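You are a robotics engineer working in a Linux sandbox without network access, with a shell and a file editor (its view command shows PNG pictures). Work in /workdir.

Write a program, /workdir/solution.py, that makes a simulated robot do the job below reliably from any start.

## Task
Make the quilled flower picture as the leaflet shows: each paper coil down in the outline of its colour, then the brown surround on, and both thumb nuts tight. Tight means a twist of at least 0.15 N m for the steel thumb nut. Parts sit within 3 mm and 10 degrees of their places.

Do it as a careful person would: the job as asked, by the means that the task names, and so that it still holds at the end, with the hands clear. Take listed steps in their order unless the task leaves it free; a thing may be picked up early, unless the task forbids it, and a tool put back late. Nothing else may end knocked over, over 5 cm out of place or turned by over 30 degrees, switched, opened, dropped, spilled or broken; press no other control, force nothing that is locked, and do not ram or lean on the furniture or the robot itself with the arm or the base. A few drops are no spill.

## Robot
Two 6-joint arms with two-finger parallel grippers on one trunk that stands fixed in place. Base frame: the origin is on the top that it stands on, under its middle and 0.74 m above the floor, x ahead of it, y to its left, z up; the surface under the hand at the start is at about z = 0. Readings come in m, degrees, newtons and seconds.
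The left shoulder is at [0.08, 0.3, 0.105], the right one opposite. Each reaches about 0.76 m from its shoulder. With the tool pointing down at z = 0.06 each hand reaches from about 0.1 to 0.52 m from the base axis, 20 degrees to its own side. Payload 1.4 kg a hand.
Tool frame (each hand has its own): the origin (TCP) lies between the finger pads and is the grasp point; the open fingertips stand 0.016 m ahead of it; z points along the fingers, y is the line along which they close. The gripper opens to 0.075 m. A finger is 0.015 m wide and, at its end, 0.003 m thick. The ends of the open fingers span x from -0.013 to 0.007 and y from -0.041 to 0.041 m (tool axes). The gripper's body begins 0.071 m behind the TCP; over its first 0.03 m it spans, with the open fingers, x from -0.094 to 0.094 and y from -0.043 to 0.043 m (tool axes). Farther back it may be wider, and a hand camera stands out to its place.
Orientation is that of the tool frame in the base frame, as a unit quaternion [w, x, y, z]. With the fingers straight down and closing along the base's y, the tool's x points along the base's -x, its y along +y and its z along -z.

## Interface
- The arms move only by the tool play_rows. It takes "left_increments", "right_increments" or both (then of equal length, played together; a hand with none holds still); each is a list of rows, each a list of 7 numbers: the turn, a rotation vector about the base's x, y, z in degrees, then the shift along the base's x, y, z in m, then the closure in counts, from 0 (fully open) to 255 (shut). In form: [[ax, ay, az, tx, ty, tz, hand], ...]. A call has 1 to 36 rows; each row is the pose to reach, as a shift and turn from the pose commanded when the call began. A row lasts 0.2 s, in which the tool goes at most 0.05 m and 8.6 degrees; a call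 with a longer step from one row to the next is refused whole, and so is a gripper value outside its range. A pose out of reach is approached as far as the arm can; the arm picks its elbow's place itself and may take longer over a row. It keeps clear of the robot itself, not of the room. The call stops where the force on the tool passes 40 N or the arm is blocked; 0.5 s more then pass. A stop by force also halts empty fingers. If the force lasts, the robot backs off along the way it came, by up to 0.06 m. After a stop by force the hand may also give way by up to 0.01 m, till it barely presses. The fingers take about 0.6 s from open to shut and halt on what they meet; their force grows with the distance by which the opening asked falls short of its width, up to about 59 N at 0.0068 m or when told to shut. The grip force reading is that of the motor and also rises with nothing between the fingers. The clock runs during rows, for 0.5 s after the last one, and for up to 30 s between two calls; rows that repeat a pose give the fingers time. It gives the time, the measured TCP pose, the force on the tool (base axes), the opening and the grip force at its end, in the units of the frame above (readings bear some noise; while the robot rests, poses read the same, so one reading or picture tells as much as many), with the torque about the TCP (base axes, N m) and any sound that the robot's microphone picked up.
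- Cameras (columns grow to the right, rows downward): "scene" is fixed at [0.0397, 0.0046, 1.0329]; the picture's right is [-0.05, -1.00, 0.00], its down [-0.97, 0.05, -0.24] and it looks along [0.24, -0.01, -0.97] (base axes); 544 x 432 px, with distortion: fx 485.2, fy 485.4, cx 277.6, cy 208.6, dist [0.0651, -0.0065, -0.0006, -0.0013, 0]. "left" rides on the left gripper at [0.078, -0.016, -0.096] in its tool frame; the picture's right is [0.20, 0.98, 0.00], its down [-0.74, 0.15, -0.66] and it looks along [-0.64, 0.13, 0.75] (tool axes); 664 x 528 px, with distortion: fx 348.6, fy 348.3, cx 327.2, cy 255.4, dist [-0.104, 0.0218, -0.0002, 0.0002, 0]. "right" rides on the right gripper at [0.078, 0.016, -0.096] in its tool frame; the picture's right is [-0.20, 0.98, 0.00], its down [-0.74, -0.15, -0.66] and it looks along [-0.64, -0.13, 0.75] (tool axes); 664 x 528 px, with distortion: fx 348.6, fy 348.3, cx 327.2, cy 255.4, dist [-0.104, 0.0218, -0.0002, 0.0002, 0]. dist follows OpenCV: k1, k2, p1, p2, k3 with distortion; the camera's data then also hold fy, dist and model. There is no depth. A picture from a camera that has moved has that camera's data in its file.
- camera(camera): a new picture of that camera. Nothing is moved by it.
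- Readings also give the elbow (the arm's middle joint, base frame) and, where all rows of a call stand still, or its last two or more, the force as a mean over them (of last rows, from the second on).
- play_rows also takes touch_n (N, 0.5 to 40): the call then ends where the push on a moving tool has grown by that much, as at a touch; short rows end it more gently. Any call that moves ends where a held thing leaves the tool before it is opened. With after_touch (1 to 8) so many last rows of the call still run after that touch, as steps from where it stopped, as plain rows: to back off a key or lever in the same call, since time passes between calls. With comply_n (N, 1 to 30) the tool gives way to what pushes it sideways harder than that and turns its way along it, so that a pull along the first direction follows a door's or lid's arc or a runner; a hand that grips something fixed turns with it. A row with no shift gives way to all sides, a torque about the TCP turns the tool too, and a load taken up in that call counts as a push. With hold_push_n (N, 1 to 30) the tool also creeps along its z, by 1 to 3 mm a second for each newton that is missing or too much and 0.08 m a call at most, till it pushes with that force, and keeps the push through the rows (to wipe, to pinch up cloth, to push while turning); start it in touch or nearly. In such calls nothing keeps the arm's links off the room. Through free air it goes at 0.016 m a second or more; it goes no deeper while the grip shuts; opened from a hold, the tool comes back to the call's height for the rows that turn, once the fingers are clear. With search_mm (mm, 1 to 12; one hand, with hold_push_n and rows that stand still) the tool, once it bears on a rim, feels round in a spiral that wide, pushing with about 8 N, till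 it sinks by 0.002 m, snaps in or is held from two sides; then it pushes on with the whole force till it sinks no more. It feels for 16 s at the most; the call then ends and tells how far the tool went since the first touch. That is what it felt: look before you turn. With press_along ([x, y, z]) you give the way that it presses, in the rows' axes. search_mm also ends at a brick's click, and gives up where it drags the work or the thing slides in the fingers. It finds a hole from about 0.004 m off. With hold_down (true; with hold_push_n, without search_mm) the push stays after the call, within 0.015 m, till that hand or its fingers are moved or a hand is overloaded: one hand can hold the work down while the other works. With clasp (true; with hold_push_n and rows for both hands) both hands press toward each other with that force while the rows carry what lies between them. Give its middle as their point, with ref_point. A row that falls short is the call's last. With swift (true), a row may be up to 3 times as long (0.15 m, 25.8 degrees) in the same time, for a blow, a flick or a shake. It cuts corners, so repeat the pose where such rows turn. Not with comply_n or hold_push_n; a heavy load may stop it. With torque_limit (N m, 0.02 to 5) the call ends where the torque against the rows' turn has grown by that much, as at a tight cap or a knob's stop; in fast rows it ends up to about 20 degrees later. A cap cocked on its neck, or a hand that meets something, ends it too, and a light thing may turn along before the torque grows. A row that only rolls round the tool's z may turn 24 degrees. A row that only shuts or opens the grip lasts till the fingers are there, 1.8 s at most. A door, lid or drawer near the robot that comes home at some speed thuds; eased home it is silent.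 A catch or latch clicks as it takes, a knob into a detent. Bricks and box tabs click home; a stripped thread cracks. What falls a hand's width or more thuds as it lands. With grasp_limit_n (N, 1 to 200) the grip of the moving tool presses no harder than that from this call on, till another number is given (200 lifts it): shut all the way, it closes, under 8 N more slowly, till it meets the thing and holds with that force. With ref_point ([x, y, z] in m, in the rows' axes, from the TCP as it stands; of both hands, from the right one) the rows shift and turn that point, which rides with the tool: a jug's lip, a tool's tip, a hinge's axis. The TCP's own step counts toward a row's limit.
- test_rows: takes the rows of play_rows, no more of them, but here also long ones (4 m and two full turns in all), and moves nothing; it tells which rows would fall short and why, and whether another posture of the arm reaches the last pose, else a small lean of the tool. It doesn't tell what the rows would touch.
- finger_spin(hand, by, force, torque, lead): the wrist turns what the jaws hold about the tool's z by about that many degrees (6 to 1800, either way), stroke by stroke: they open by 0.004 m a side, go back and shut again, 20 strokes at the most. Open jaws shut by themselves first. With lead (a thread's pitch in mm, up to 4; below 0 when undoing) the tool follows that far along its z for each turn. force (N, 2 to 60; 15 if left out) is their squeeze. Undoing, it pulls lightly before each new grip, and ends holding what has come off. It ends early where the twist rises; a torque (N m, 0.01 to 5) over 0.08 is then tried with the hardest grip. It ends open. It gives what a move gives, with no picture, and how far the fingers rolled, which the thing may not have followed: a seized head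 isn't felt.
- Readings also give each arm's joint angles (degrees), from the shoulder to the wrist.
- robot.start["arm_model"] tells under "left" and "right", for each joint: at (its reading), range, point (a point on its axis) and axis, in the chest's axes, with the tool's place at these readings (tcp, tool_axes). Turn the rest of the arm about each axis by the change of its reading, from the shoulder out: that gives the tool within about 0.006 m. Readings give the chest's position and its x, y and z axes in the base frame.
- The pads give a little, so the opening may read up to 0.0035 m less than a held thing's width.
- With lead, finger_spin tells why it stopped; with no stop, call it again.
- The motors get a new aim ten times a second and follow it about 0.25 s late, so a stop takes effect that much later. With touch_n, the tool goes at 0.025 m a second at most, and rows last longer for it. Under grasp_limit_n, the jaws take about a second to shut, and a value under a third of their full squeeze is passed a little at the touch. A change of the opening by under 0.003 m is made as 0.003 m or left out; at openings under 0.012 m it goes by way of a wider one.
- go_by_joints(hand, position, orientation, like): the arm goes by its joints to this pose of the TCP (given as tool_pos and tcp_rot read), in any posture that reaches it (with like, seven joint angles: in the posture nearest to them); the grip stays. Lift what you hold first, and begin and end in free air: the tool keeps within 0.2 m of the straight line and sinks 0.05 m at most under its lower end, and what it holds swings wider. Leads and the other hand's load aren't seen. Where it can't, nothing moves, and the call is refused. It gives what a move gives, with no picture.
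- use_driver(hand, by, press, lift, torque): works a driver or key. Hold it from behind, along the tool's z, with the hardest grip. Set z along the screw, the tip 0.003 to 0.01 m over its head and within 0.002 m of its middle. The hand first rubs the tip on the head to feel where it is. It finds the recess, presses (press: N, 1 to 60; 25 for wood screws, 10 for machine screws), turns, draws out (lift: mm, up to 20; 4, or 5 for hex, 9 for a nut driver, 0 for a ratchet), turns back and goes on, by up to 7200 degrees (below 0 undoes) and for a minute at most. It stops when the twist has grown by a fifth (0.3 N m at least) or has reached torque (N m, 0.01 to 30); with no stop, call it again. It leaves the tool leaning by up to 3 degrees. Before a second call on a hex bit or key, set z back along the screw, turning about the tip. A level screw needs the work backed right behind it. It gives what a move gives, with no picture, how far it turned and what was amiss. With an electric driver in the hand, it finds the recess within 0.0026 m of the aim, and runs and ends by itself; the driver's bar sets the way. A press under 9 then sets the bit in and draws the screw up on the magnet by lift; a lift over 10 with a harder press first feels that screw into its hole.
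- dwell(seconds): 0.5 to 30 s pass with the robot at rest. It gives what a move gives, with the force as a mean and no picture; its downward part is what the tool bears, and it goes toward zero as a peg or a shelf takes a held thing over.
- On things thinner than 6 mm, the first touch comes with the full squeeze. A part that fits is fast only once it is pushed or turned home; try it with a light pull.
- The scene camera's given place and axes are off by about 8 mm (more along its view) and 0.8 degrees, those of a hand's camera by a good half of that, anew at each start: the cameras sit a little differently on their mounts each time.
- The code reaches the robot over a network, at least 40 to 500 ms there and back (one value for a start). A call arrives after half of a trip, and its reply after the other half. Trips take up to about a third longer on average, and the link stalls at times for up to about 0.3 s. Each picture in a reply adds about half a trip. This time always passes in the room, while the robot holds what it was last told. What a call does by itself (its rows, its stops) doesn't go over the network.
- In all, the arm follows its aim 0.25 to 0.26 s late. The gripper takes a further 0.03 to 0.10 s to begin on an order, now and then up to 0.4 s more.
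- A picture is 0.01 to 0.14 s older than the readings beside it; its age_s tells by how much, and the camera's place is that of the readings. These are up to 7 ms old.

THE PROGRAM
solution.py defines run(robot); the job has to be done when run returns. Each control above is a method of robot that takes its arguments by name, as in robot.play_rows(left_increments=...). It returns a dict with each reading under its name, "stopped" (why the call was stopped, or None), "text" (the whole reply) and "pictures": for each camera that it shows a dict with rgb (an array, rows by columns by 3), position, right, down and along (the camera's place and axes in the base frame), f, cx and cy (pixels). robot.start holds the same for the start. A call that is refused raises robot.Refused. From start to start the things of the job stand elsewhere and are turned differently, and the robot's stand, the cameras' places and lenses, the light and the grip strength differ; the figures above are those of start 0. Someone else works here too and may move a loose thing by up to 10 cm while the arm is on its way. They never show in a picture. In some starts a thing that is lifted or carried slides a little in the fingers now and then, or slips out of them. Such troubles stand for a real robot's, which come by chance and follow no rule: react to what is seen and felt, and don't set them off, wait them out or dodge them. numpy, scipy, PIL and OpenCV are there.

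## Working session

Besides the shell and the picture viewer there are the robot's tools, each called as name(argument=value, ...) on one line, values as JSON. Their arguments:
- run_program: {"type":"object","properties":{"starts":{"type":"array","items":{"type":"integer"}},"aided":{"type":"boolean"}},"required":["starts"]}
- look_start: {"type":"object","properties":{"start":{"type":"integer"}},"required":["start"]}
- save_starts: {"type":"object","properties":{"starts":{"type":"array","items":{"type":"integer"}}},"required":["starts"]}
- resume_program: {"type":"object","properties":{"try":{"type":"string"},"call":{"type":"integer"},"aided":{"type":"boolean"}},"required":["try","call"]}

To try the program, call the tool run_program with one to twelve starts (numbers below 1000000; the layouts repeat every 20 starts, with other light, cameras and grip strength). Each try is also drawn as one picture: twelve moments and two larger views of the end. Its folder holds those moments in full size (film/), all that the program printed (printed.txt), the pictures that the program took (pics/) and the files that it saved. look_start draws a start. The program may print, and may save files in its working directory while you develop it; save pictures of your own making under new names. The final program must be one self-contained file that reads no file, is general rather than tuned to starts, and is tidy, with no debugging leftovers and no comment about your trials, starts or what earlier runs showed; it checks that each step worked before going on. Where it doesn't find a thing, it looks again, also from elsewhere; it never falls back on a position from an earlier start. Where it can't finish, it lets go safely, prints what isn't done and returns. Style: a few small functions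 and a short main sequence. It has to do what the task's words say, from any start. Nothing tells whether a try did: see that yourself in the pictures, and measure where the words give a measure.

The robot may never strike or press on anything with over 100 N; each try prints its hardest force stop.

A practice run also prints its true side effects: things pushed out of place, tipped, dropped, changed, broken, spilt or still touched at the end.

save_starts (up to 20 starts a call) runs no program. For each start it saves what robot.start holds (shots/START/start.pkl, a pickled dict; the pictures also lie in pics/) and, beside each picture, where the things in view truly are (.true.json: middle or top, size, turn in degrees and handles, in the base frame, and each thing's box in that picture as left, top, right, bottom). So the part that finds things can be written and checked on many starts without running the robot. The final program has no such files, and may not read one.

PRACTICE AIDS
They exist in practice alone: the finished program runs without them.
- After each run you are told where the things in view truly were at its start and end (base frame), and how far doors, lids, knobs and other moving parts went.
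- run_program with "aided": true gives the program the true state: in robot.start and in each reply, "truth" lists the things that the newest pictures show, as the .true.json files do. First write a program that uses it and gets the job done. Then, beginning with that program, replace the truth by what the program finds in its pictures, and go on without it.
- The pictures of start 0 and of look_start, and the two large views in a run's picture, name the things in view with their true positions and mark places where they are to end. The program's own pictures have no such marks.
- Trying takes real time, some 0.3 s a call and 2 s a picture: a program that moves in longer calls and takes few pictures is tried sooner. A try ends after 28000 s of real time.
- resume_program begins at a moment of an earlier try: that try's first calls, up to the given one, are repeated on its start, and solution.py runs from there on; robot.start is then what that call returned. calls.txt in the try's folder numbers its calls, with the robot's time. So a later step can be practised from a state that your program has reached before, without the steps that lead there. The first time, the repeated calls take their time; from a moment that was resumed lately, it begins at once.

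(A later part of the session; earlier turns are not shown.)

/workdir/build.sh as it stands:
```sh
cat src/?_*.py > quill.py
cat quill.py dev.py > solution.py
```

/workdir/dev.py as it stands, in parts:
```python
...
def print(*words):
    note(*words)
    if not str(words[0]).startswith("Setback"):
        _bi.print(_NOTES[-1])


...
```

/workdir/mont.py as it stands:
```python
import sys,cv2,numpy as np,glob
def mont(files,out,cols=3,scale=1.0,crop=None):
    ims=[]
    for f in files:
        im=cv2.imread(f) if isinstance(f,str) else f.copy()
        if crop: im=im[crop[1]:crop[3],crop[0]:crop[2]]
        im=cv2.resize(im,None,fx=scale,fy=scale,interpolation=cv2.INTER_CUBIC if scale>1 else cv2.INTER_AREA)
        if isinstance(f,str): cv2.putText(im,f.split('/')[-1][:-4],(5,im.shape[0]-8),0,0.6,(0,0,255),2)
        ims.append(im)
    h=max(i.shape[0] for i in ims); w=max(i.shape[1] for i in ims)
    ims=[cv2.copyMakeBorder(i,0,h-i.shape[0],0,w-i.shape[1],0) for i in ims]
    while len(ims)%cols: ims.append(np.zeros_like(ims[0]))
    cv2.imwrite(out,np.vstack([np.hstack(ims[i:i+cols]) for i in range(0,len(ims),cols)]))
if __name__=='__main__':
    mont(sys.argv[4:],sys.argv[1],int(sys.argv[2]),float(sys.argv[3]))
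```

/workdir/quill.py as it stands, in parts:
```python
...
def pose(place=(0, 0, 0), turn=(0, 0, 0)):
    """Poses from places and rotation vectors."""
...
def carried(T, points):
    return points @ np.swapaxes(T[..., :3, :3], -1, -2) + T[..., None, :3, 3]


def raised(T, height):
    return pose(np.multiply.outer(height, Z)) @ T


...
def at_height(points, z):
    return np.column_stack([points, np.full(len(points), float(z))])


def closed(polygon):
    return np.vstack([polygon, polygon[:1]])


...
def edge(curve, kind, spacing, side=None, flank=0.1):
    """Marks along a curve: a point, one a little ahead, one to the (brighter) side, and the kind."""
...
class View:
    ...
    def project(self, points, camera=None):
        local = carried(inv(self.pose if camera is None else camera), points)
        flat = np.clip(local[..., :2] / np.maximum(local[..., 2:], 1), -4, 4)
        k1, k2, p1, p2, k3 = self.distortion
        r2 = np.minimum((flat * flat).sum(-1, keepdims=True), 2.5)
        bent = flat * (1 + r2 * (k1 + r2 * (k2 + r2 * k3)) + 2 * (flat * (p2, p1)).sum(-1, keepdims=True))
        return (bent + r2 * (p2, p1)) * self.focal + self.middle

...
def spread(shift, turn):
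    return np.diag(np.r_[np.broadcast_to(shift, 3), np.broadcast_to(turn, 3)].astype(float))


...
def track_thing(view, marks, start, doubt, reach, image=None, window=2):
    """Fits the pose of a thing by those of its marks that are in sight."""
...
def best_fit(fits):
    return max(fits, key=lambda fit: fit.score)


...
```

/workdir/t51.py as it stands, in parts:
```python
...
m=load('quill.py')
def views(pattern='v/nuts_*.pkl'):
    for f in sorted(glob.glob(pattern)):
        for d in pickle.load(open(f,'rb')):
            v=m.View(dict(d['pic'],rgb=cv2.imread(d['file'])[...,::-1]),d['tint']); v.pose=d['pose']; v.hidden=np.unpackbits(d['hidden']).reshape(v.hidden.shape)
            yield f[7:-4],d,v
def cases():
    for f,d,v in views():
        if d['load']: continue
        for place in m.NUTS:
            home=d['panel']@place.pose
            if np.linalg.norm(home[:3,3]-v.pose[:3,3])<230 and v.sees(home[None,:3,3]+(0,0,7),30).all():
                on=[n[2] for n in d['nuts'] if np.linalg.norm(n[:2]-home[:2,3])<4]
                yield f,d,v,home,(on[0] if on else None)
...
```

```bash
cd /workdir && cat src/g_acts.py; cat t51.py t52.py t53.py
```

```text
# ---------------------------------------------------------------- carrying parts

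DITHER = np.array([(0, 0), (0, 0), (1.2, 0), (-1.2, 0), (0, 1), (0, -1)])


def approach(bench, thing, goal):
    """Looks at a thing from above, plans the next move, and checks from just over the thing where it lies."""
    for _ in range(2):
        bench.observe(bench.go_see(thing.pose[:3, 3], 60), thing)
        move = plan(bench, thing, goal)
        arm, opening = bench.take(move.arm), move.width + PLAY
        depth = thing.corners[:, 2].max() + 4 - carried(move.tool, finger(1, opening))[:, 2].min()
        arm.travel(move.tool @ pose(depth / move.tool[2, 2] * Z), bench.ground(), opening)
        fit = track_face(bench.look(arm), thing.shape, thing.pose, spread((2, 2, .7), (1, 1, 4)), 5)
        note("  close", fit.score, gap(thing.pose, fit.pose))
        if fit.score > .8 * thing.shape.clear:
            shift = pose((fit.pose - thing.pose)[:3, 3])
            thing.pose = shift @ thing.pose
            return move._replace(tool=shift @ move.tool)
    return move


def pick(bench, arm, thing, tool, width):
    arm.glide(tool, 6)
    if not near(arm.tool, tool, 1, 1):
        arm.glide(tool)
    thing.rough = True
    arm.grip(thing.shape.force, width)
    before = arm.tool
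    bench.look(arm)
    note("  gripped", gap(tool, arm.tool)[:3], gap(before, arm.tool)[:3])
    arm.load, thing.held = thing, inv(arm.tool) @ thing.pose


def square(thing):
    """Allows for the jaws, which centre an upright thing and set it square to them."""
    handle = thing.held @ pose(thing.shape.handle)
    roll = np.degrees(np.arctan(handle[1, 2] / handle[2, 2]))
    thing.held = nudge(handle, (0, -handle[1, 3], 0, roll, 0, 0)) @ pose(-thing.shape.handle)


def release(arm, play):
    """Opens the hand by a little and rises."""
    arm.load = None
    arm.open_to(arm.opening + play if arm.opening > 5 else FULL_OPENING / 2)
    arm.rise()


def lay_down(bench, thing, T):
    """Notes that a thing was let go at a pose and has tipped onto its nearest side."""
    fall = unit(np.cross(Z, T[:3, 2])) * (90 * round(slant(T) / 90) - slant(T))
    T = nudge(T, np.r_[0, 0, 0, fall])
    thing.pose, thing.rough = raised(T, -bench.ground(thing).clearance(T, thing.shape.corners)), True


def let_go(bench):
    """After a setback: lowers what a hand still holds onto what lies under it, and opens the hand."""
    for arm in bench.arms:
        thing, arm.load = arm.load, None
        if thing is not None:
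            points = np.vstack([carried(thing.held, thing.shape.corners), hand(arm.opening + 8)])
            drop = max(bench.ground(thing).clearance(arm.tool, points), 0)
            lay_down(bench, thing, arm.tool @ thing.held)
            if arm.opening > 5:
                arm.glide(raised(arm.tool, -drop), 5)
        if arm.closure == SHUT:
            release(arm, 8)


def set_down(bench, arm, goal):
    if goal is None:
        raise Setback("there is no room to put a part down")
    thing = arm.load
    tool = goal @ inv(thing.held)
    arm.travel(raised(tool, 10), bench.ground(thing))
    thing.pose = arm.tool @ thing.held
    bench.look(arm)
    arm.glide(tool, 5)
    lay_down(bench, thing, arm.tool @ thing.held)
    release(arm, PLAY + 1)


def in_hand(bench, arm):
    """Looks how the load lies between the fingers; only a clear slide is allowed to change its height or tilt."""
    thing = arm.load
    thing.pose = arm.tool @ thing.held
    view = bench.look(arm)
    view.pose = arm.mount
    if thing.shape is SURROUND:
        fit = fit_bar(view, thing.held)
    else:
        view.hidden[:] = 0
        twist = 20 if thing.shape.round else 4
        fit = track_face(view, thing.shape, thing.held, spread((1.5, .7, 0), (0, 0, twist)), 5)
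        free = track_face(view, thing.shape, thing.held, spread((3, 1, 3), (3, 10, twist)), 8)
        slide = gap(fit.pose, free.pose)
        note("  in hand", fit.score, gap(thing.held, fit.pose)[[0, 1, 5]], "free", free.score, slide[:5], arm.opening)
        if free.score > fit.score + .03 and (abs(slide[2]) > 3 or abs(slide[4]) > 5):
            fit = free
    if fit.score > .7 * thing.shape.clear:
        thing.held = fit.pose
    thing.pose = arm.tool @ thing.held


def carry_to(bench, arm, goal, feet):
    """Moves the load to a pose on the panel, looks, and gives how far these of its points are off."""
    thing = arm.load
    if thing.shape.round:
        goal = goal @ about(Z, yaw_of(thing.pose) - yaw_of(bench.panel @ goal))
    arm.glide(bench.panel @ goal @ inv(thing.held), 4)
    in_hand(bench, arm)
    off = carried(thing.pose, feet) - carried(bench.panel @ goal, feet)
    note("   off", goal[2, 3], off[0], off[-1], arm.reply[arm.side + "_ft_force"])
    return off


def lower_into(bench, arm, above, below, feet, shifts=None):
    """Lines the load up and lowers it; where it catches, lifts it and tries a little beside. Tells whether it went in."""
    if shifts is None:
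        shifts = pose(at_height(DITHER, 0) @ about(Z, yaw_of(arm.tool))[:3, :3].T)
    for shift in shifts:
        for tolerance in .6, .8, 1, np.inf:
            if norm(carry_to(bench, arm, shift @ above, feet)[:, :2], axis=1).max() < tolerance:
                break
        if carry_to(bench, arm, shift @ below, feet)[:, 2].max() < 2.8:
            return True
    return False


def seat(bench, arm, goal):
    """Puts the load into its place; tells whether it went in, and still holds it if not."""
    thing = arm.load
    square(thing)
    arm.travel(raised(goal, thing.shape.depth + HOVER) @ inv(thing.held), bench.ground(thing))
    in_hand(bench, arm)
    seated = lower_into(bench, arm, raised(goal, thing.shape.depth + 2.5), goal, thing.shape.feet)
    if seated:
        release(arm, 8)
    return seated


def bring(bench, place):
    """Gets a loose coil or nut into its place, over as many moves as that takes; if it catches, grasps it anew."""
    thing = bench.find(place.colour, place.pose)
    for _ in range(6):
        _, arm, tool, width, goal, final = approach(bench, thing, place.pose)
        note(thing.colour, arm.side, "final" if final else "relay", thing.pose[:3, 3], round(slant(thing.pose)), "tilt", round(180 - slant(tool)))
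        pick(bench, arm, thing, tool, width)
        if final:
            bench.tried.add(place)
            if seat(bench, arm, goal):
                return
            note("Setback: keeps catching")
            goal = best_set_down(bench, arm, thing, inv(thing.held), width, 0, goal[None])[1]
        set_down(bench, arm, goal)


def fill(bench, place):
    """Sees to it that a part sits in its place; tells whether one does."""
    if place in bench.tried and bench.inspect(place):
        return True
    bring(bench, place)
    return bench.inspect(place)


# ---------------------------------------------------------------- the surround

def surround_grasp(bench, surround):
    """The easiest grasp across a hole: the arm, the surround turned so that it is the first hole, grasp and home."""
    ground, options = bench.ground(surround), []
    for turn, heading, tilt, end in lattice((0, 180), (0, 180), (-10, 0, 10, 20), (0, 180)):
        start, home = surround.pose @ about(Z, turn), HOME @ about(Z, end)
        grasp = (pose(SURROUND.handle + (abs(tilt) / 10 - 3) * Z, heading * Z) @ DOWN @ about(Y, -tilt)
                 @ pose(-TIP * Z))
        tools = np.array([raised(T, height) @ grasp for T in (start, home) for height in (0, 45)])
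        cost = .3 * abs(tilt) + norm(gap(start, home)[3:])
        options += [(cost + effort(arm, tools, ground, SURROUND.width + 8).sum(), arm, start, grasp, home)
                    for arm in bench.arms]
    cost, *best = min(options, key=lambda option: option[0])
    if cost == np.inf:
        raise Setback("the surround can't be grasped")
    return best


def lift_surround(bench, surround):
    """Takes the surround up clear of the studs; gives the arm and the pose where it belongs."""
    arm, surround.pose, grasp, home = surround_grasp(bench, surround)
    note(arm.side, gap(DOWN, grasp))
    bench.take(arm).travel(raised(surround.pose, 20) @ grasp, bench.ground(), SURROUND.width + 14)
    if fit_bar(bench.look(arm), surround.pose).score < .4:
        bench.things.remove(surround)
        raise Setback("the surround is not where it was")
    pick(bench, arm, surround, surround.pose @ grasp, SURROUND.width)
    square(surround)
    arm.glide(raised(arm.tool, STUD_TOP + 10 - surround.corners[:, 2].min()))
    in_hand(bench, arm)
    return arm, home


def thread_surround(bench, arm, home):
    """Lowers the hole in the hand over its stud, then the other hole, then both over the studs' shoulders."""
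    def hung(first, second):
        return home @ pose((first + second) / 2 * Z, np.degrees((first - second) / np.ptp(STUDS[:, 1])) * X)

    stud, feet = home @ pose(SURROUND.handle), SURROUND.feet
    swings = stud @ about(Z, [0, 0, .4, -.4, .8, -.8]) @ inv(stud)
    arm.glide(hung(34, 40) @ inv(arm.load.held), 15)
    in_hand(bench, arm)
    if not (lower_into(bench, arm, hung(27, 34), hung(18, 28), feet[:1])
            and lower_into(bench, arm, hung(18, 27.5), hung(16, 16), feet[1:], swings)):
        raise Setback("the surround keeps catching")
    if lower_into(bench, arm, hung(14.5, 14.5), hung(6, 6), feet):
        arm.glide(bench.panel @ hung(1, 1) @ inv(arm.load.held), 4)
    arm.load.pose = bench.panel @ home
    release(arm, 9)


def surround_sits(bench, surround):
    bench.observe(bench.go_see(surround.pose[:3, 3], 150), surround)
    return any(near(surround.pose, bench.panel @ HOME @ about(Z, end), 2.5, 1.5) for end in (0, 180))


def lay_surround(bench):
    surround = bench.find("brown", HOME)
    if not surround_sits(bench, surround):
        thread_surround(bench, *lift_surround(bench, surround))
        return surround_sits(bench, surround)
    return True


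# ---------------------------------------------------------------- the nuts

TWIST, STROKES = .3, 24


def stroke(arm, nut):
    """Upright tool poses that turn a nut clockwise over the wrist's range and lean on it a little."""
    out = nut[:3, 3] - arm.root[:3, 3]
    yaws = np.degrees(np.arctan2(out[1], out[0])) + np.linspace(80, -80, 23)
    return pose(nut[:3, 3] - 4 * Z, np.outer(yaws, Z)) @ DOWN @ pose((1, 0, -TIP))


def tighten(bench, place):
    """Turns a nut in strokes until it is down on the surround and has twice held against the twist."""
    ground, opening, stops = bench.ground(bench.placed[place]), NUT.width + 8, 0
    arm = bench.take(min(bench.arms, key=lambda arm: effort(arm, stroke(arm, place.pose), ground, opening).max()))
    arm.travel(raised(stroke(arm, place.pose)[0], 15), ground, opening)
    for _ in range(STROKES):
        nut = fit_place(bench.look(arm), NUT, bench.panel @ place.pose)[0]
        if nut is None:
            raise Setback("the nut is not on its stud")
        tools = stroke(arm, nut)
        if not near(arm.tool, tools[0], 1.5, 5):
            arm.glide(tools[0], 5)
        arm.grip(NUT.force, NUT.width)
        stops = 0 if arm.play(arm.solve(tools[1:])[0], torque_limit=TWIST) else stops + 1
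        note("  turned", nut[2, 3], stops, gap(tools[-1], arm.tool)[[0, 1, 2, 5]], arm.reply[arm.side + "_ft_force"], arm.reply[arm.side + "_ft_torque"][2])
        if stops >= 2 and nut[2, 3] < SURROUND_TOP + NUT.height / 2 + 3:
            release(arm, 9)
            return True
        arm.open_to(opening)
        arm.follow(tools[np.abs(gap(tools, arm.tool)[:, 5]).argmin()::-1], 8)
    arm.rise()
    return False


def fasten(bench, place):
    return fill(bench, place) and tighten(bench, place)


# ---------------------------------------------------------------- the job

def persist(bench, step, *arguments, tries=8):
    """Repeats a step until it tells that it has worked."""
    for _ in range(tries):
        try:
            let_go(bench)
            if step(bench, *arguments):
                return True
        except Setback as setback:
            print("Setback:", setback)
    return False


def get_ready(bench):
    bench.measure_room()
    return all(bench.calibrate(arm) for arm in bench.arms)


def withdraw(bench):
    bench.take()
    return True


def make_picture(bench):
    """Does the steps in the leaflet's order and gives what is left undone."""
    if not persist(bench, get_ready, tries=3):
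        return "everything, as the hands can't find their bearings"
    for place in FLOWER:
        persist(bench, fill, place)
    missing = [place.colour for place in FLOWER if not persist(bench, fill, place, tries=4)]
    if missing:
        return f"the coils ({', '.join(missing)}), the surround and the nuts"
    if not persist(bench, lay_surround):
        return "the surround and the nuts"
    loose = sum(not persist(bench, fasten, place) for place in NUTS)
    return f"{loose} of the nuts" if loose else None


def run(robot):
    try:
        bench = Bench(robot)
    except Setback as setback:
        print("Nothing is done:", setback)
        return
    undone = make_picture(bench)
    persist(bench, withdraw, tries=3)
    print(f"Not done: {undone}." if undone else "The picture is finished.")


import pickle,glob,cv2,numpy as np,sys
from replay import load
from mont import mont
m=load('quill.py')
def views(pattern='v/nuts_*.pkl'):
    for f in sorted(glob.glob(pattern)):
        for d in pickle.load(open(f,'rb')):
            v=m.View(dict(d['pic'],rgb=cv2.imread(d['file'])[...,::-1]),d['tint']); v.pose=d['pose']; v.hidden=np.unpackbits(d['hidden']).reshape(v.hidden.shape)
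            yield f[7:-4],d,v
def cases():
    for f,d,v in views():
        if d['load']: continue
        for place in m.NUTS:
            home=d['panel']@place.pose
            if np.linalg.norm(home[:3,3]-v.pose[:3,3])<230 and v.sees(home[None,:3,3]+(0,0,7),30).all():
                on=[n[2] for n in d['nuts'] if np.linalg.norm(n[:2]-home[:2,3])<4]
                yield f,d,v,home,(on[0] if on else None)
if __name__=='__main__':
    ims=[]
    for k,(f,d,v,home,z) in enumerate(cases()):
        p=v.project(home[None,:3,3]+(0,0,2))[0].astype(int); im=cv2.getRectSubPix(v.rgb[...,::-1].astype(np.uint8),(110,110),(float(p[0]),float(p[1]))).copy()
        T=m.fit_place(v,m.NUT,home)[0]
        cv2.putText(im,f"{d['i']} {z and round(z)} {T is not None and round(T[2,3])}",(1,10),0,.35,(0,255,255),1); ims.append(im)
    print(len(ims)); mont(ims,'v/a.png',12,1.3)
from t51 import *
from numpy.linalg import norm
np.set_printoptions(suppress=True,linewidth=200,precision=2)
C=list(cases())
H=[]
for f,d,v in views():
    if d['load']=='steel' and d['i']%4<2:
        t=min(d['nuts'],key=lambda n:norm(n-d['tool'][:3,3])); true=(np.linalg.inv(d['tool'])@np.r_[t,1])[:3]
        if '013_start13' in f and true[2]<10: continue
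        v.pose=d['mount']; v.hidden[:]=0; H.append((v,true))
print(len(C),len(H))
def ridge(v):
    if not hasattr(v,'ridge'):
        g=np.concatenate([cv2.Sobel(v.log,-1,1,0),cv2.Sobel(v.log,-1,0,1)],-1); v.ridge=np.log(norm(g,axis=-1)+.3)
    return v.ridge
def test(name,r0,r1,flank,side=None):
    marks=np.vstack([m.edge(m.at_height(m.closed(r*m.COMPASS),7),m.BRIGHT_LINE,sp,flank=flank) for r,sp in ((r0,.6),(r1,1.2))])
    if side:
        n0=round(2*np.pi*r0*.996/.6)
        marks[:n0,3]=(-1,1,0)[::-1] if False else (0,1,-1)
        marks[n0:,3]=(-1,1,0)
        if side<0: marks[:,3]=marks[:,3,::-1]
    fit=lambda v,start,doubt,reach:m.best_fit(m.track_thing(v,marks,start,doubt,s*reach,ridge(v)) for s in (0,.4,1))
    rows=[]
    for f,d,v,home,z in C:
        F=m.best_fit(fit(v,m.raised(home,-s),m.spread((.3,.3,2),0),2) for s in (0,3,6))
        rows.append((d['i'],z or 0,F.pose[2,3],F.score,norm((F.pose-home)[:2,3])))
    R=np.array(rows); on=R[R[:,1]>0]; off=R[R[:,1]==0]
    hs=[]
    for v,true in H:
        F=fit(v,m.pose(true+(1,0,0))@m.DOWN,m.spread((1.5,.7,0),0),5); hs.append(np.r_[F.score,(F.pose[:3,3]-true)[:2]])
    hs=np.array(hs)
    print(name,r0,r1,flank,side,'zerr',np.percentile(on[:,2]-on[:,1],[0,10,50,90,100]),'xy',np.percentile(on[:,4],[50,100]),'on',np.percentile(on[:,3],[0,10,50]),'off',np.percentile(off[:,3],[50,100]),'| hand',hs[:,0].min().round(2),hs.mean(0),hs.std(0)[1:])
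import sys
for a in eval(sys.argv[1]): test('',*a)
import sys, io, contextlib
from replay import *
folder='runs/013_start0'
m=load(folder+'/solution.py'); r=Replay(folder,620); q=load('quill.py'); q.note=lambda *a:0
out=sys.stdout
ol=m.Bench.look
res={True:[],False:[]}
L=r.entries
pc=np.array([t for t in L[0][2]['truth'] if t['name']=='picture panel'][0]['centre'])*1000; pc[2]=0
def look(bench,arm):
    view=ol(bench,arm)
    if arm.load is None and arm.opening>70:
        for p in q.FLOWER:
            if view.scale(p.pose[:3,3])>1.4 and view.sees(p.pose[None,:3,3],30).all():
                occ=any(np.linalg.norm((np.array(t['centre'])*1000-pc-p.pose[:3,3])[:2])<8 for t in L[r.i][2]['truth'] if 'coil' in t['name'])
                rim=view.project(q.carried(bench.panel,q.rim_of(p,2.2,35)))
                res[occ].append((round(float(q.sample(view.coloured(p.colour),rim).mean()),2),r.i,p.colour))
                if r.i in (303,305,307,310) and p.colour=='teal': print(res[occ][-1],occ,file=out)
    return view
m.Bench.look=look
try:
    with contextlib.redirect_stdout(io.StringIO()): m.run(r)
except Done: pass
print(sorted(res[True])[:12],len(res[True])); print(sorted(res[False])[-12:],len(res[False]))
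```

```bash
cd /workdir && sh build.sh && free -m && ls -la v/*.pkl && timeout 500 python t51.py
```

```text
               total        used        free      shared  buff/cache   available
Mem:            3984         241        3843          13          48        3743
Swap:              0           0           0
-rw-r--r-- 1 agent agent  94016914 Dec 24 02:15 v/coils.pkl
-rw-r--r-- 1 agent agent  77890164 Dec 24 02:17 v/held.pkl
-rw-r--r-- 1 agent agent   4209768 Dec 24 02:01 v/mask.pkl
-rw-r--r-- 1 agent agent 110890549 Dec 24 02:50 v/nuts.pkl
-rw-r--r-- 1 agent agent   4730525 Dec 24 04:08 v/nuts_013_start0.pkl
-rw-r--r-- 1 agent agent   3648051 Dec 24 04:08 v/nuts_013_start13.pkl
-rw-r--r-- 1 agent agent   2746395 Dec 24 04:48 v/nuts_014_start0.pkl
-rw-r--r-- 1 agent agent   2069607 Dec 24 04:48 v/nuts_014_start1.pkl
-rw-r--r-- 1 agent agent   2068773 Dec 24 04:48 v/nuts_014_start13.pkl
-rw-r--r-- 1 agent agent   2566091 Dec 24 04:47 v/nuts_014_start6.pkl
208
```

View /workdir/v/a.png

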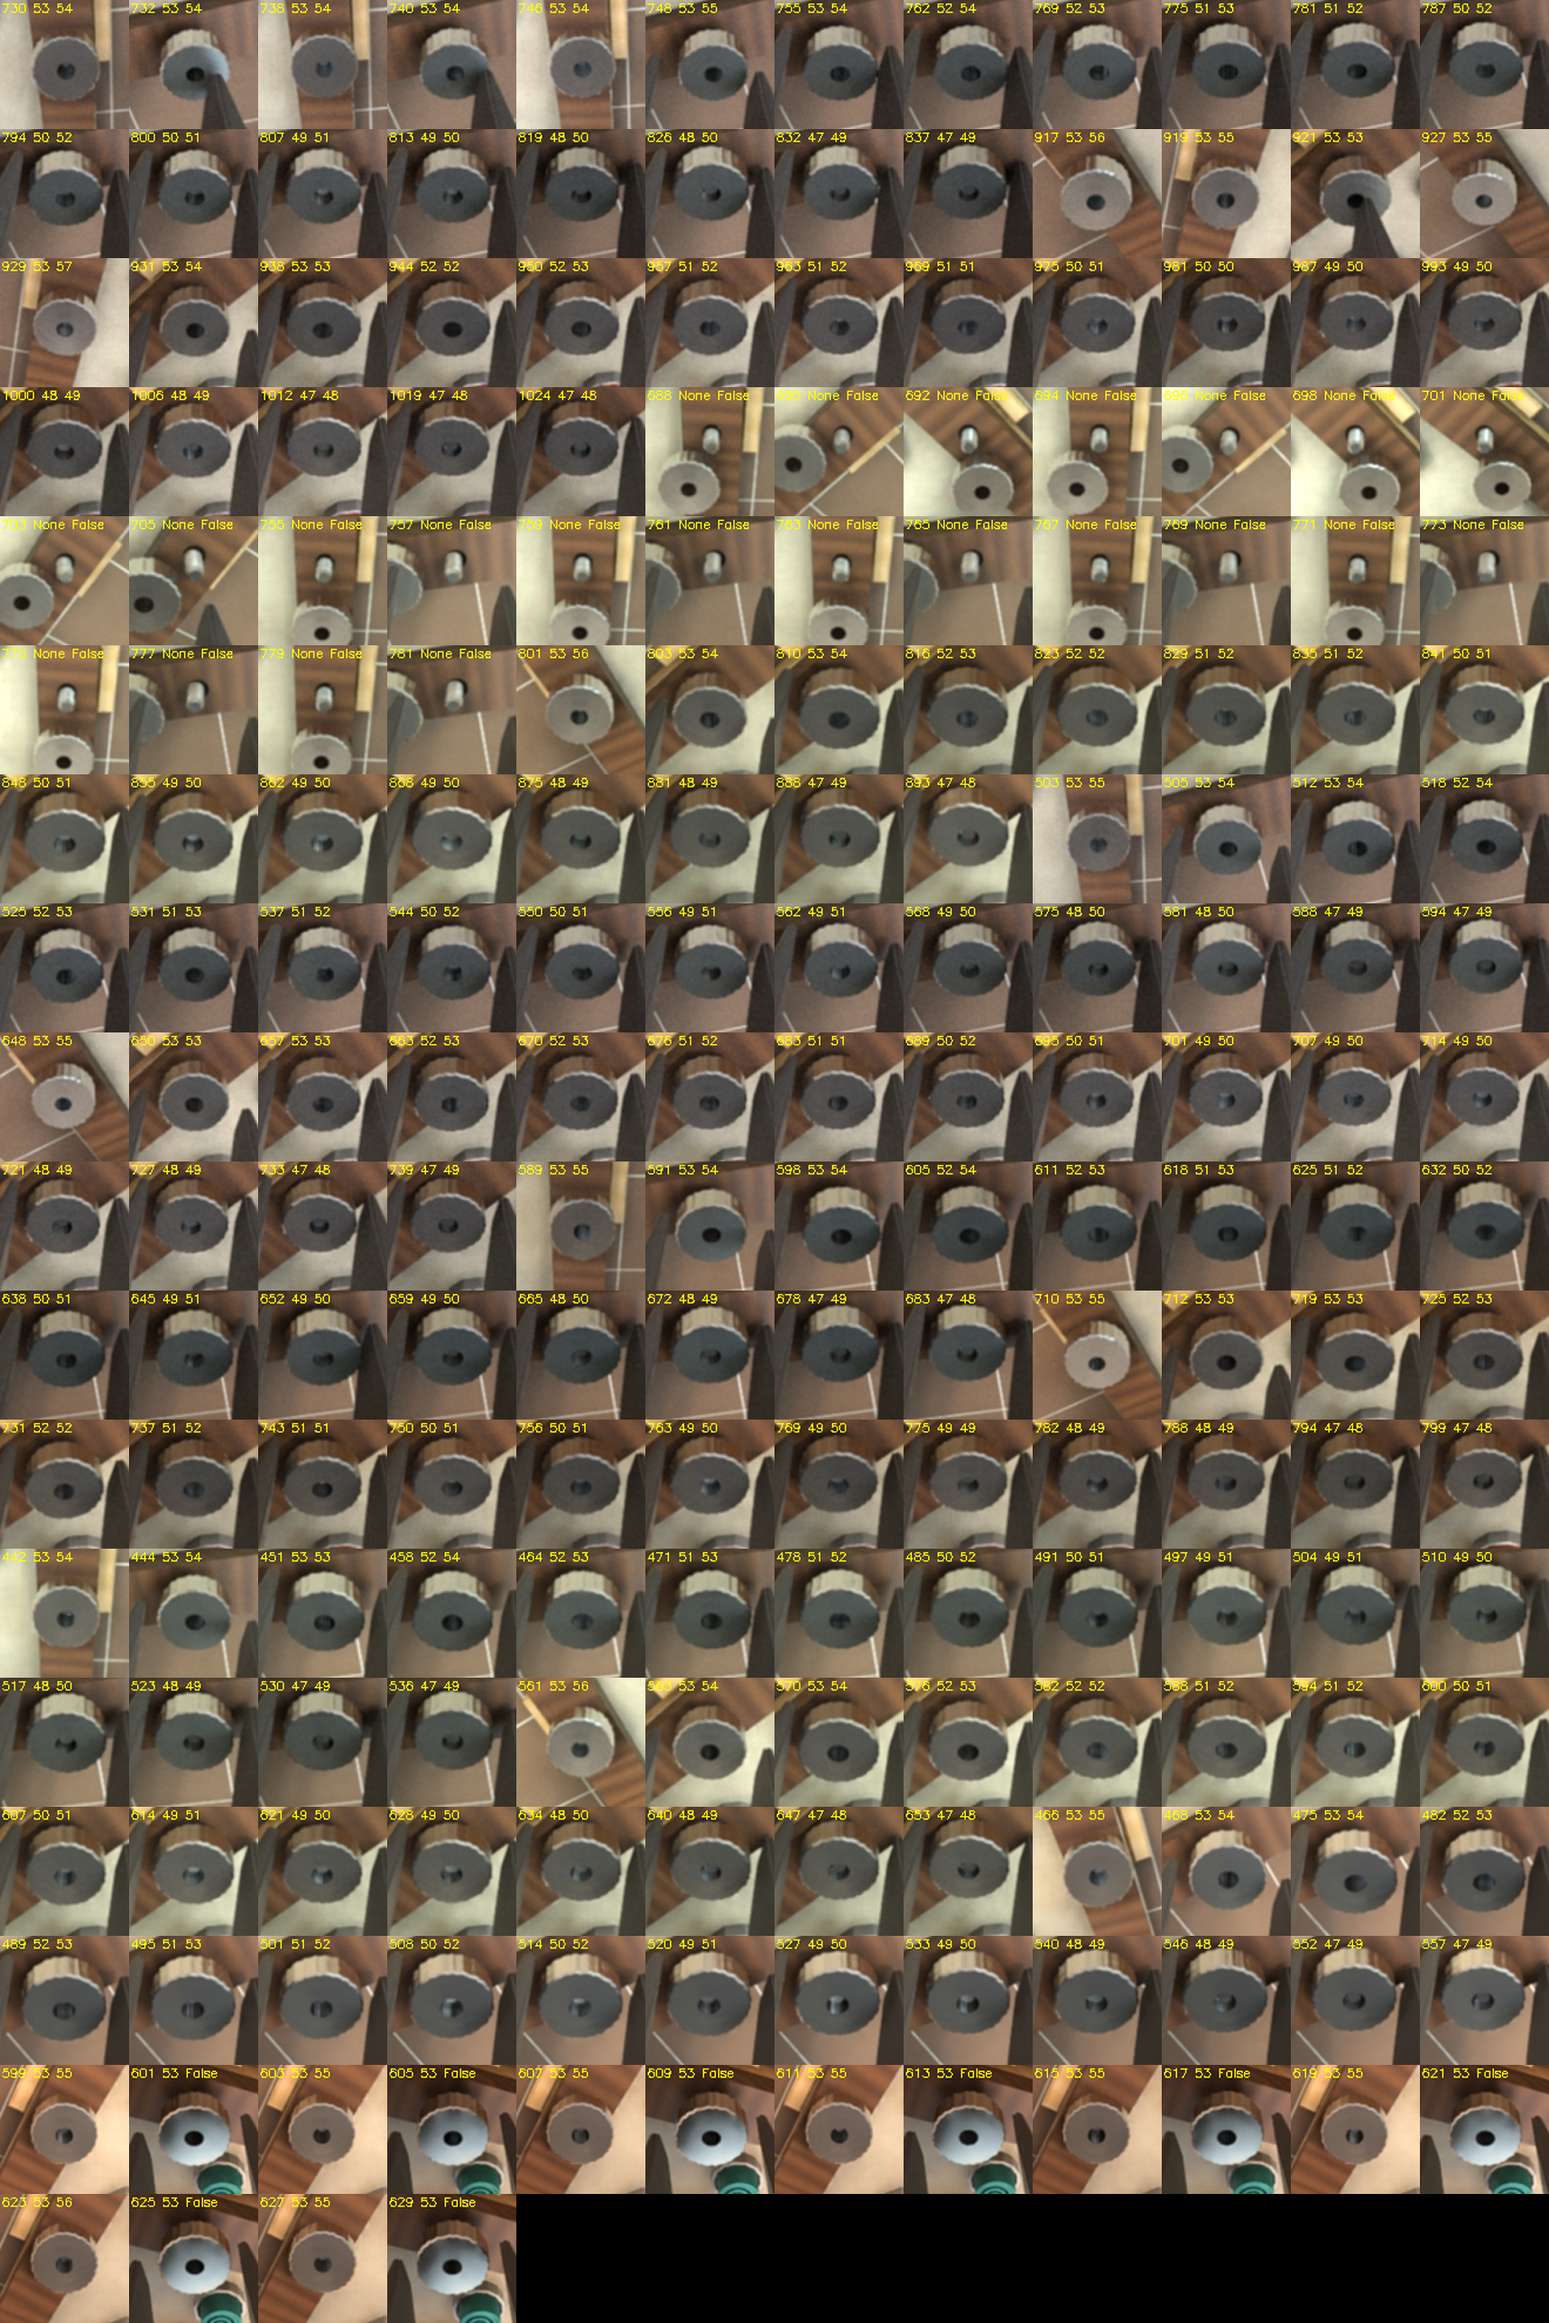

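```bash
cd /workdir && cat > t52.py <<'EOF'
from t51 import *
from numpy.linalg import norm
np.set_printoptions(suppress=True,linewidth=200,precision=2)
def ridge(v,floor):
    g=np.concatenate([cv2.Sobel(v.log,-1,1,0),cv2.Sobel(v.log,-1,0,1)],-1); return np.log(norm(g,axis=-1)+floor)
P=eval(sys.argv[1])
def marks(r0,r1,flank,floor,sp0=.6):
    return np.vstack([m.edge(m.at_height(m.closed(r*m.COMPASS),7),m.BRIGHT_LINE,sp,flank=flank) for r,sp in ((r0,sp0),(r1,1.2))])
def fit(v,im,mk,start,doubt,reach): return m.best_fit(m.track_thing(v,mk,start,doubt,s*reach,im) for s in (0,.4,1))
rows={p:[] for p in P}; hs={p:[] for p in P}
for k,(f,d,v,home,z) in enumerate(cases()):
    far=norm(home[:3,3]-v.pose[:3,3])>160
    if k%3 and not far and not ('start6' in f and d['i']>600): continue
    for p in P:
        im=ridge(v,p[3]); mk=marks(*p)
        F=m.best_fit(fit(v,im,mk,m.raised(home,-s),m.spread((.3,.3,2),0),2) for s in (0,3,6))
        rows[p].append((d['i'],z or 0,F.pose[2,3],F.score,norm((F.pose-home)[:2,3]),far))
for f,d,v in views():
    if d['load']=='steel' and d['i']%4<2:
        t=min(d['nuts'],key=lambda n:norm(n-d['tool'][:3,3])); true=(np.linalg.inv(d['tool'])@np.r_[t,1])[:3]
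        if '013_start13' in f and true[2]<10: continue
        v.pose=d['mount']; v.hidden[:]=0
        for p in P:
            F=fit(v,ridge(v,p[3]),marks(*p),m.pose(true+(1,0,0))@m.DOWN,m.spread((1.5,.7,0),0),5); hs[p].append(np.r_[F.score,(F.pose[:3,3]-true)[:2]])
for p in P:
    R=np.array(rows[p]); on=R[R[:,1]>0]; off=R[R[:,1]==0]; h=np.array(hs[p])
    e=on[:,2]-on[:,1]
    print(p,'zerr near',np.percentile(e[on[:,5]==0],[0,10,50,90,100]),'far',np.percentile(e[on[:,5]==1],[0,50,100]),'xy',np.percentile(on[:,4],[50,100]),'on',np.percentile(on[:,3],[0,10,50]),'off',np.percentile(off[:,3],[50,100]),'| hand',h[:,0].min().round(2),h.mean(0),h.std(0)[1:])
EOF
timeout 550 python t52.py "[(3.1,12,.8,.3),(3.1,12,.8,.15),(3.1,12.2,.8,.3),(3.3,12,1.2,.3)]"
```

```text
(3.1, 12, 0.8, 0.3) zerr near [-0.91 -0.8  -0.19  0.25  1.17] far [-0.88  0.54  1.74] xy [0.6  1.39] on [0.77 0.84 0.93] off [0.24 0.4 ] | hand 0.18 [ 0.82 -0.07 -0.19] [0.9  0.52]
(3.1, 12, 0.8, 0.15) zerr near [-0.95 -0.76 -0.19  0.26  1.07] far [-0.98  0.55  1.77] xy [0.61 1.37] on [0.79 0.86 0.95] off [0.26 0.43] | hand 0.2 [ 0.83 -0.08 -0.19] [0.9  0.52]
(3.1, 12.2, 0.8, 0.3) zerr near [-1.99 -1.56 -0.96 -0.5  -0.23] far [-2.41 -0.43  0.75] xy [1.01 1.71] on [0.8  0.84 0.92] off [0.24 0.4 ] | hand 0.15 [ 0.73  0.18 -0.17] [0.79 0.51]
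(3.3, 12, 1.2, 0.3) zerr near [-0.95 -0.8  -0.15  0.45  1.12] far [-1.24  0.16  2.08] xy [0.54 1.67] on [0.81 0.88 0.96] off [0.26 0.45] | hand 0.26 [ 0.88 -0.09 -0.21] [0.88 0.5 ]
```

```bash
cd /workdir && cat > t54.py <<'EOF'
from t51 import *
from numpy.linalg import norm
np.set_printoptions(suppress=True,linewidth=200,precision=2)
def ridge(v,floor):
    g=np.concatenate([cv2.Sobel(v.log,-1,1,0),cv2.Sobel(v.log,-1,0,1)],-1); return np.log(norm(g,axis=-1)+floor)
def marks(r0,r1,flank,floor,sp0=.6):
    return np.vstack([m.edge(m.at_height(m.closed(r*m.COMPASS),7),m.BRIGHT_LINE,sp,flank=flank) for r,sp in ((r0,sp0),(r1,1.2))])
def fit(v,im,mk,start,doubt,reach): return m.best_fit(m.track_thing(v,mk,start,doubt,s*reach,im) for s in (0,.4,1))
p=(3.3,12,1.2,.3); ims=[]
for f,d,v in views():
    if d['load']=='steel' and d['i']%4<2:
        t=min(d['nuts'],key=lambda n:norm(n-d['tool'][:3,3])); true=(np.linalg.inv(d['tool'])@np.r_[t,1])[:3]
        v.pose=d['mount']; v.hidden[:]=0; mk=marks(*p); im=ridge(v,p[3])
        F=fit(v,im,mk,m.pose(true+(1,0,0))@m.DOWN,m.spread((1.5,.7,0),0),5)
        G=fit(v,im,mk,m.pose(true+(1,0,0))@m.DOWN,m.spread((3,1,3),(3,10,0)),8)
        c=v.project(true[None]-(0,0,4))[0]; S=2
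        im=cv2.resize(cv2.getRectSubPix(v.rgb[...,::-1].astype(np.uint8),(100,100),(float(c[0]),float(c[1]))),None,fx=S,fy=S,interpolation=cv2.INTER_CUBIC)
        for q in v.project(m.carried(F.pose,mk[:,0])): cv2.circle(im,tuple(np.round((q-c+49.5+.5)*S-.5).astype(int)),0,(0,255,0))
        cv2.putText(im,f"{f[4:]} {d['i']} {F.score:.2f} {G.score:.2f}",(1,10),0,.38,(0,255,255),1)
        cv2.putText(im,f"{np.round((F.pose[:3,3]-true)[:2],1)} {np.round(G.pose[:3,3]-true,1)}",(1,195),0,.38,(0,255,255),1); ims.append(im)
print(len(ims)); mont(ims[::max(1,len(ims)//48)][:56],'v/a.png',8,1)
EOF
timeout 550 python t54.py
```

```text
75
```

View /workdir/v/a.png

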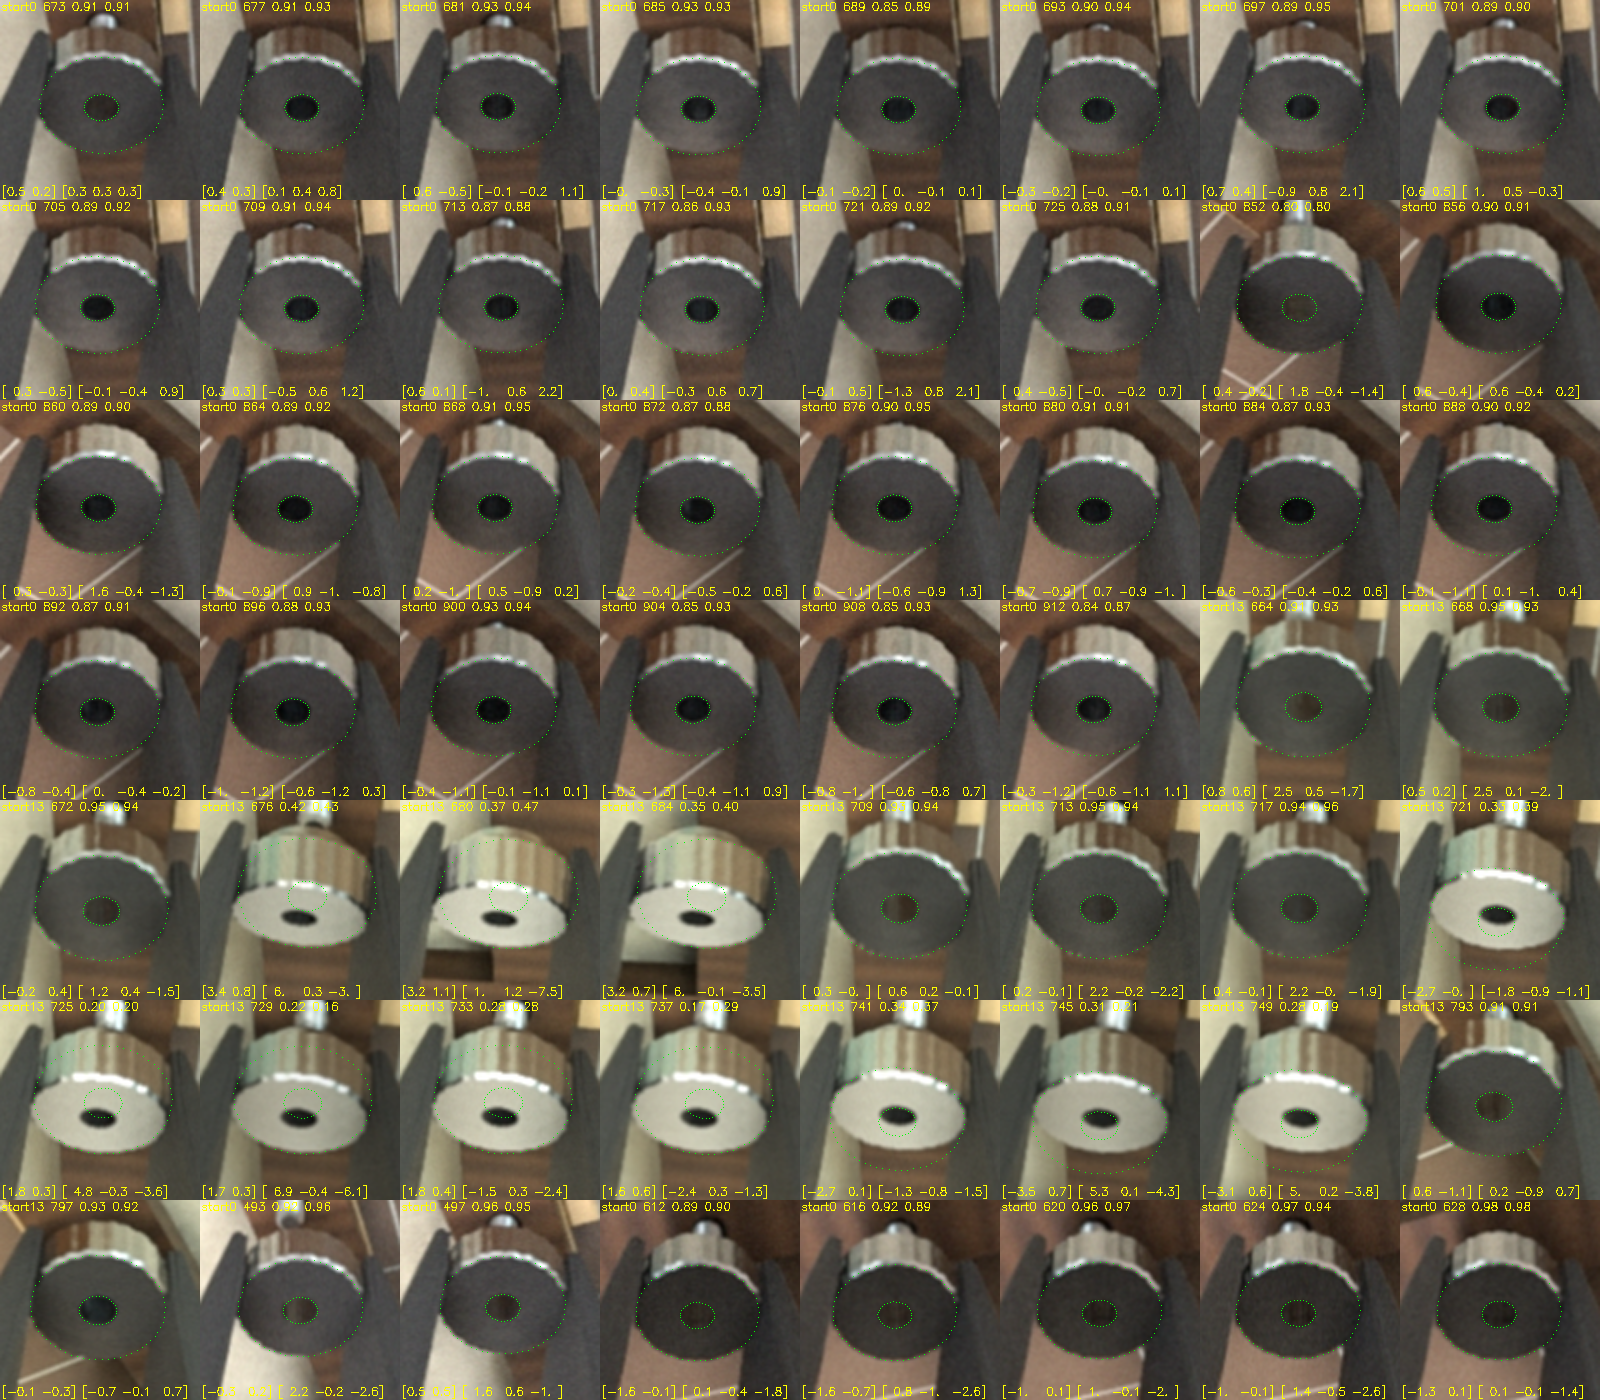

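```bash
cd /workdir && ls runs/014_start0 | head -20; sed -n 1,40p runs/014_start0/printed.txt | cut -c1-170
```

```text
calls.txt
ckpt_131.txt
ckpt_174.txt
ckpt_20.txt
ckpt_213.txt
ckpt_299.txt
ckpt_319.txt
ckpt_340.txt
ckpt_363.txt
ckpt_405.txt
ckpt_482.txt
ckpt_503.txt
ckpt_57.txt
ckpt_598.txt
ckpt_648.txt
ckpt_72.txt
ckpt_93.txt
film
film.png
log.pkl
[28]   close 0.98 [-0.3 -0.2 -0.2  0.5 -0.1  1.9]
[28] yellow left final [ -19.8 -199.6   24.2] 1 tilt 0
[32]   gripped [ 0.8 -0.2  0.5] [ 0.2 -0.4  0.7]
[35]   in hand 0.86 [ -1.3   0.5 -11.3] free 0.88 [ 1.4 -0.3 -1.6  0.3  0.7] 23.2
[37]   in hand 0.86 [-0.   0.  -1.3] free 0.89 [ 1.3 -0.3 -1.5  0.1  0.7] 23.2
[37]    off 46.0 [-0.6  1.1 -0.8] [-0.6  1.1 -0.8] [2.6, -2.2, 0.0]
[39]   in hand 0.86 [ 0. -0.  0.] free 0.89 [ 1.5 -0.3 -1.8  0.1  0.7] 23.2
[39]    off 46.0 [-0.6  1.1 -0.8] [-0.6  1.1 -0.8] [2.7, -2.2, 0.5]
[41]   in hand 0.84 [ 0.  -0.  -1.2] free 0.88 [ 1.3 -0.3 -1.6  0.2  0.9] 23.2
[41]    off 46.0 [0.4 0.3 0.3] [0.4 0.3 0.3] [-0.8, 1.3, -1.2]
[43]   in hand 0.42 [-3.   0.2 12.7] free 0.4 [ 3.1  1.9 -3.4  2.3 -3.9] 23.2
[43]    off 36.5 [ 3.8 -2.1  1.7] [ 3.8 -2.1  1.7] [3.6, -1.9, 3.6]
[47] inspect yellow False [3.  0.4 1.7] 7.03
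[49] inspect yellow False [ 0.7 -0.1  2.2] 16.78
[51] inspect yellow False [ 0.4 -0.1  3.1] 16.62
[53] inspect yellow False [2.6 0.5 2.3] 7.04
[55] inspect yellow False [ 0.5 -0.2  2.5] 16.72
[57] inspect yellow False [ 0.4 -0.1  3.1] 16.38
[62]   close 0.8 [ 0.9  0.2 -0.6  0.4 -0.5  2.5]
[62] yellow left relay [21.5 -0.1 38.2] 17 tilt 10
[66]   gripped [-0.5 -0.   1.4] [-0.5 -0.6  0.4]
[67] Setback: the left arm stopped: stopped in row 3 (left hand): the held thing left the tool; the commanded pose is now the measured one
[72] inspect yellow True [ 0.4 -0.  -1.2] 0.43
[80]   close 0.99 [ 0.2  0.1 -0.   0.   0.3  0. ]
[80] orange right final [  -0.4 -259.6   24.6] 0 tilt 10
[83]   gripped [ 0.   0.4 -0.4] [ 0.1 -0.2 -0.3]
[85]   in hand 0.99 [-0.1 -0.3 -0. ] free 0.99 [ 0.4  0.1 -0.5 -0.2 -0. ] 22.9
[87]   in hand 0.99 [0.  0.  0.1] free 0.99 [ 0.3  0.1 -0.4 -0.  -0.2] 22.9
[87]    off 46.0 [ 0.  -0.1  0.5] [ 0.  -0.1  0.6] [4.8, 3.6, 0.3]
[89]   in hand 0.99 [-0.  -0.  -0.1] free 0.99 [ 0.3  0.1 -0.4 -0.1 -0.1] 22.9
[89]    off 36.5 [-0.1  0.4  0.3] [-0.   0.4  0.3] [3.3, 4.4, 1.3]
[93] inspect orange True [ 0.3  0.4 -0.5] 0.33
[98]   close 0.98 [-0.1 -0.1  0.2 -0.2 -0.2 -0.2]
[98] red right relay [-109.1 -392.    24.7] 0 tilt 0
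[101]   gripped [ 0.1  0.  -0.1] [-0.4 -0.3 -0.1]
[114]   close 0.99 [-0.5 -0.5  0.3 -0.5  0.  -0.5]
[114] red left final [-80.3 -90.6  36.4] 0 tilt 0
[118]   gripped [ 0.8  0.7 -0.5] [0.3 0.4 0.2]
[121]   in hand 0.97 [0.  0.2 0.4] free 0.97 [ 0.1 -0.  -0.2 -0.  -0.1] 22.9
[123]   in hand 0.97 [0.  0.  0.2] free 0.97 [ 0.1  0.  -0.2 -0.2 -0.2] 22.9
```

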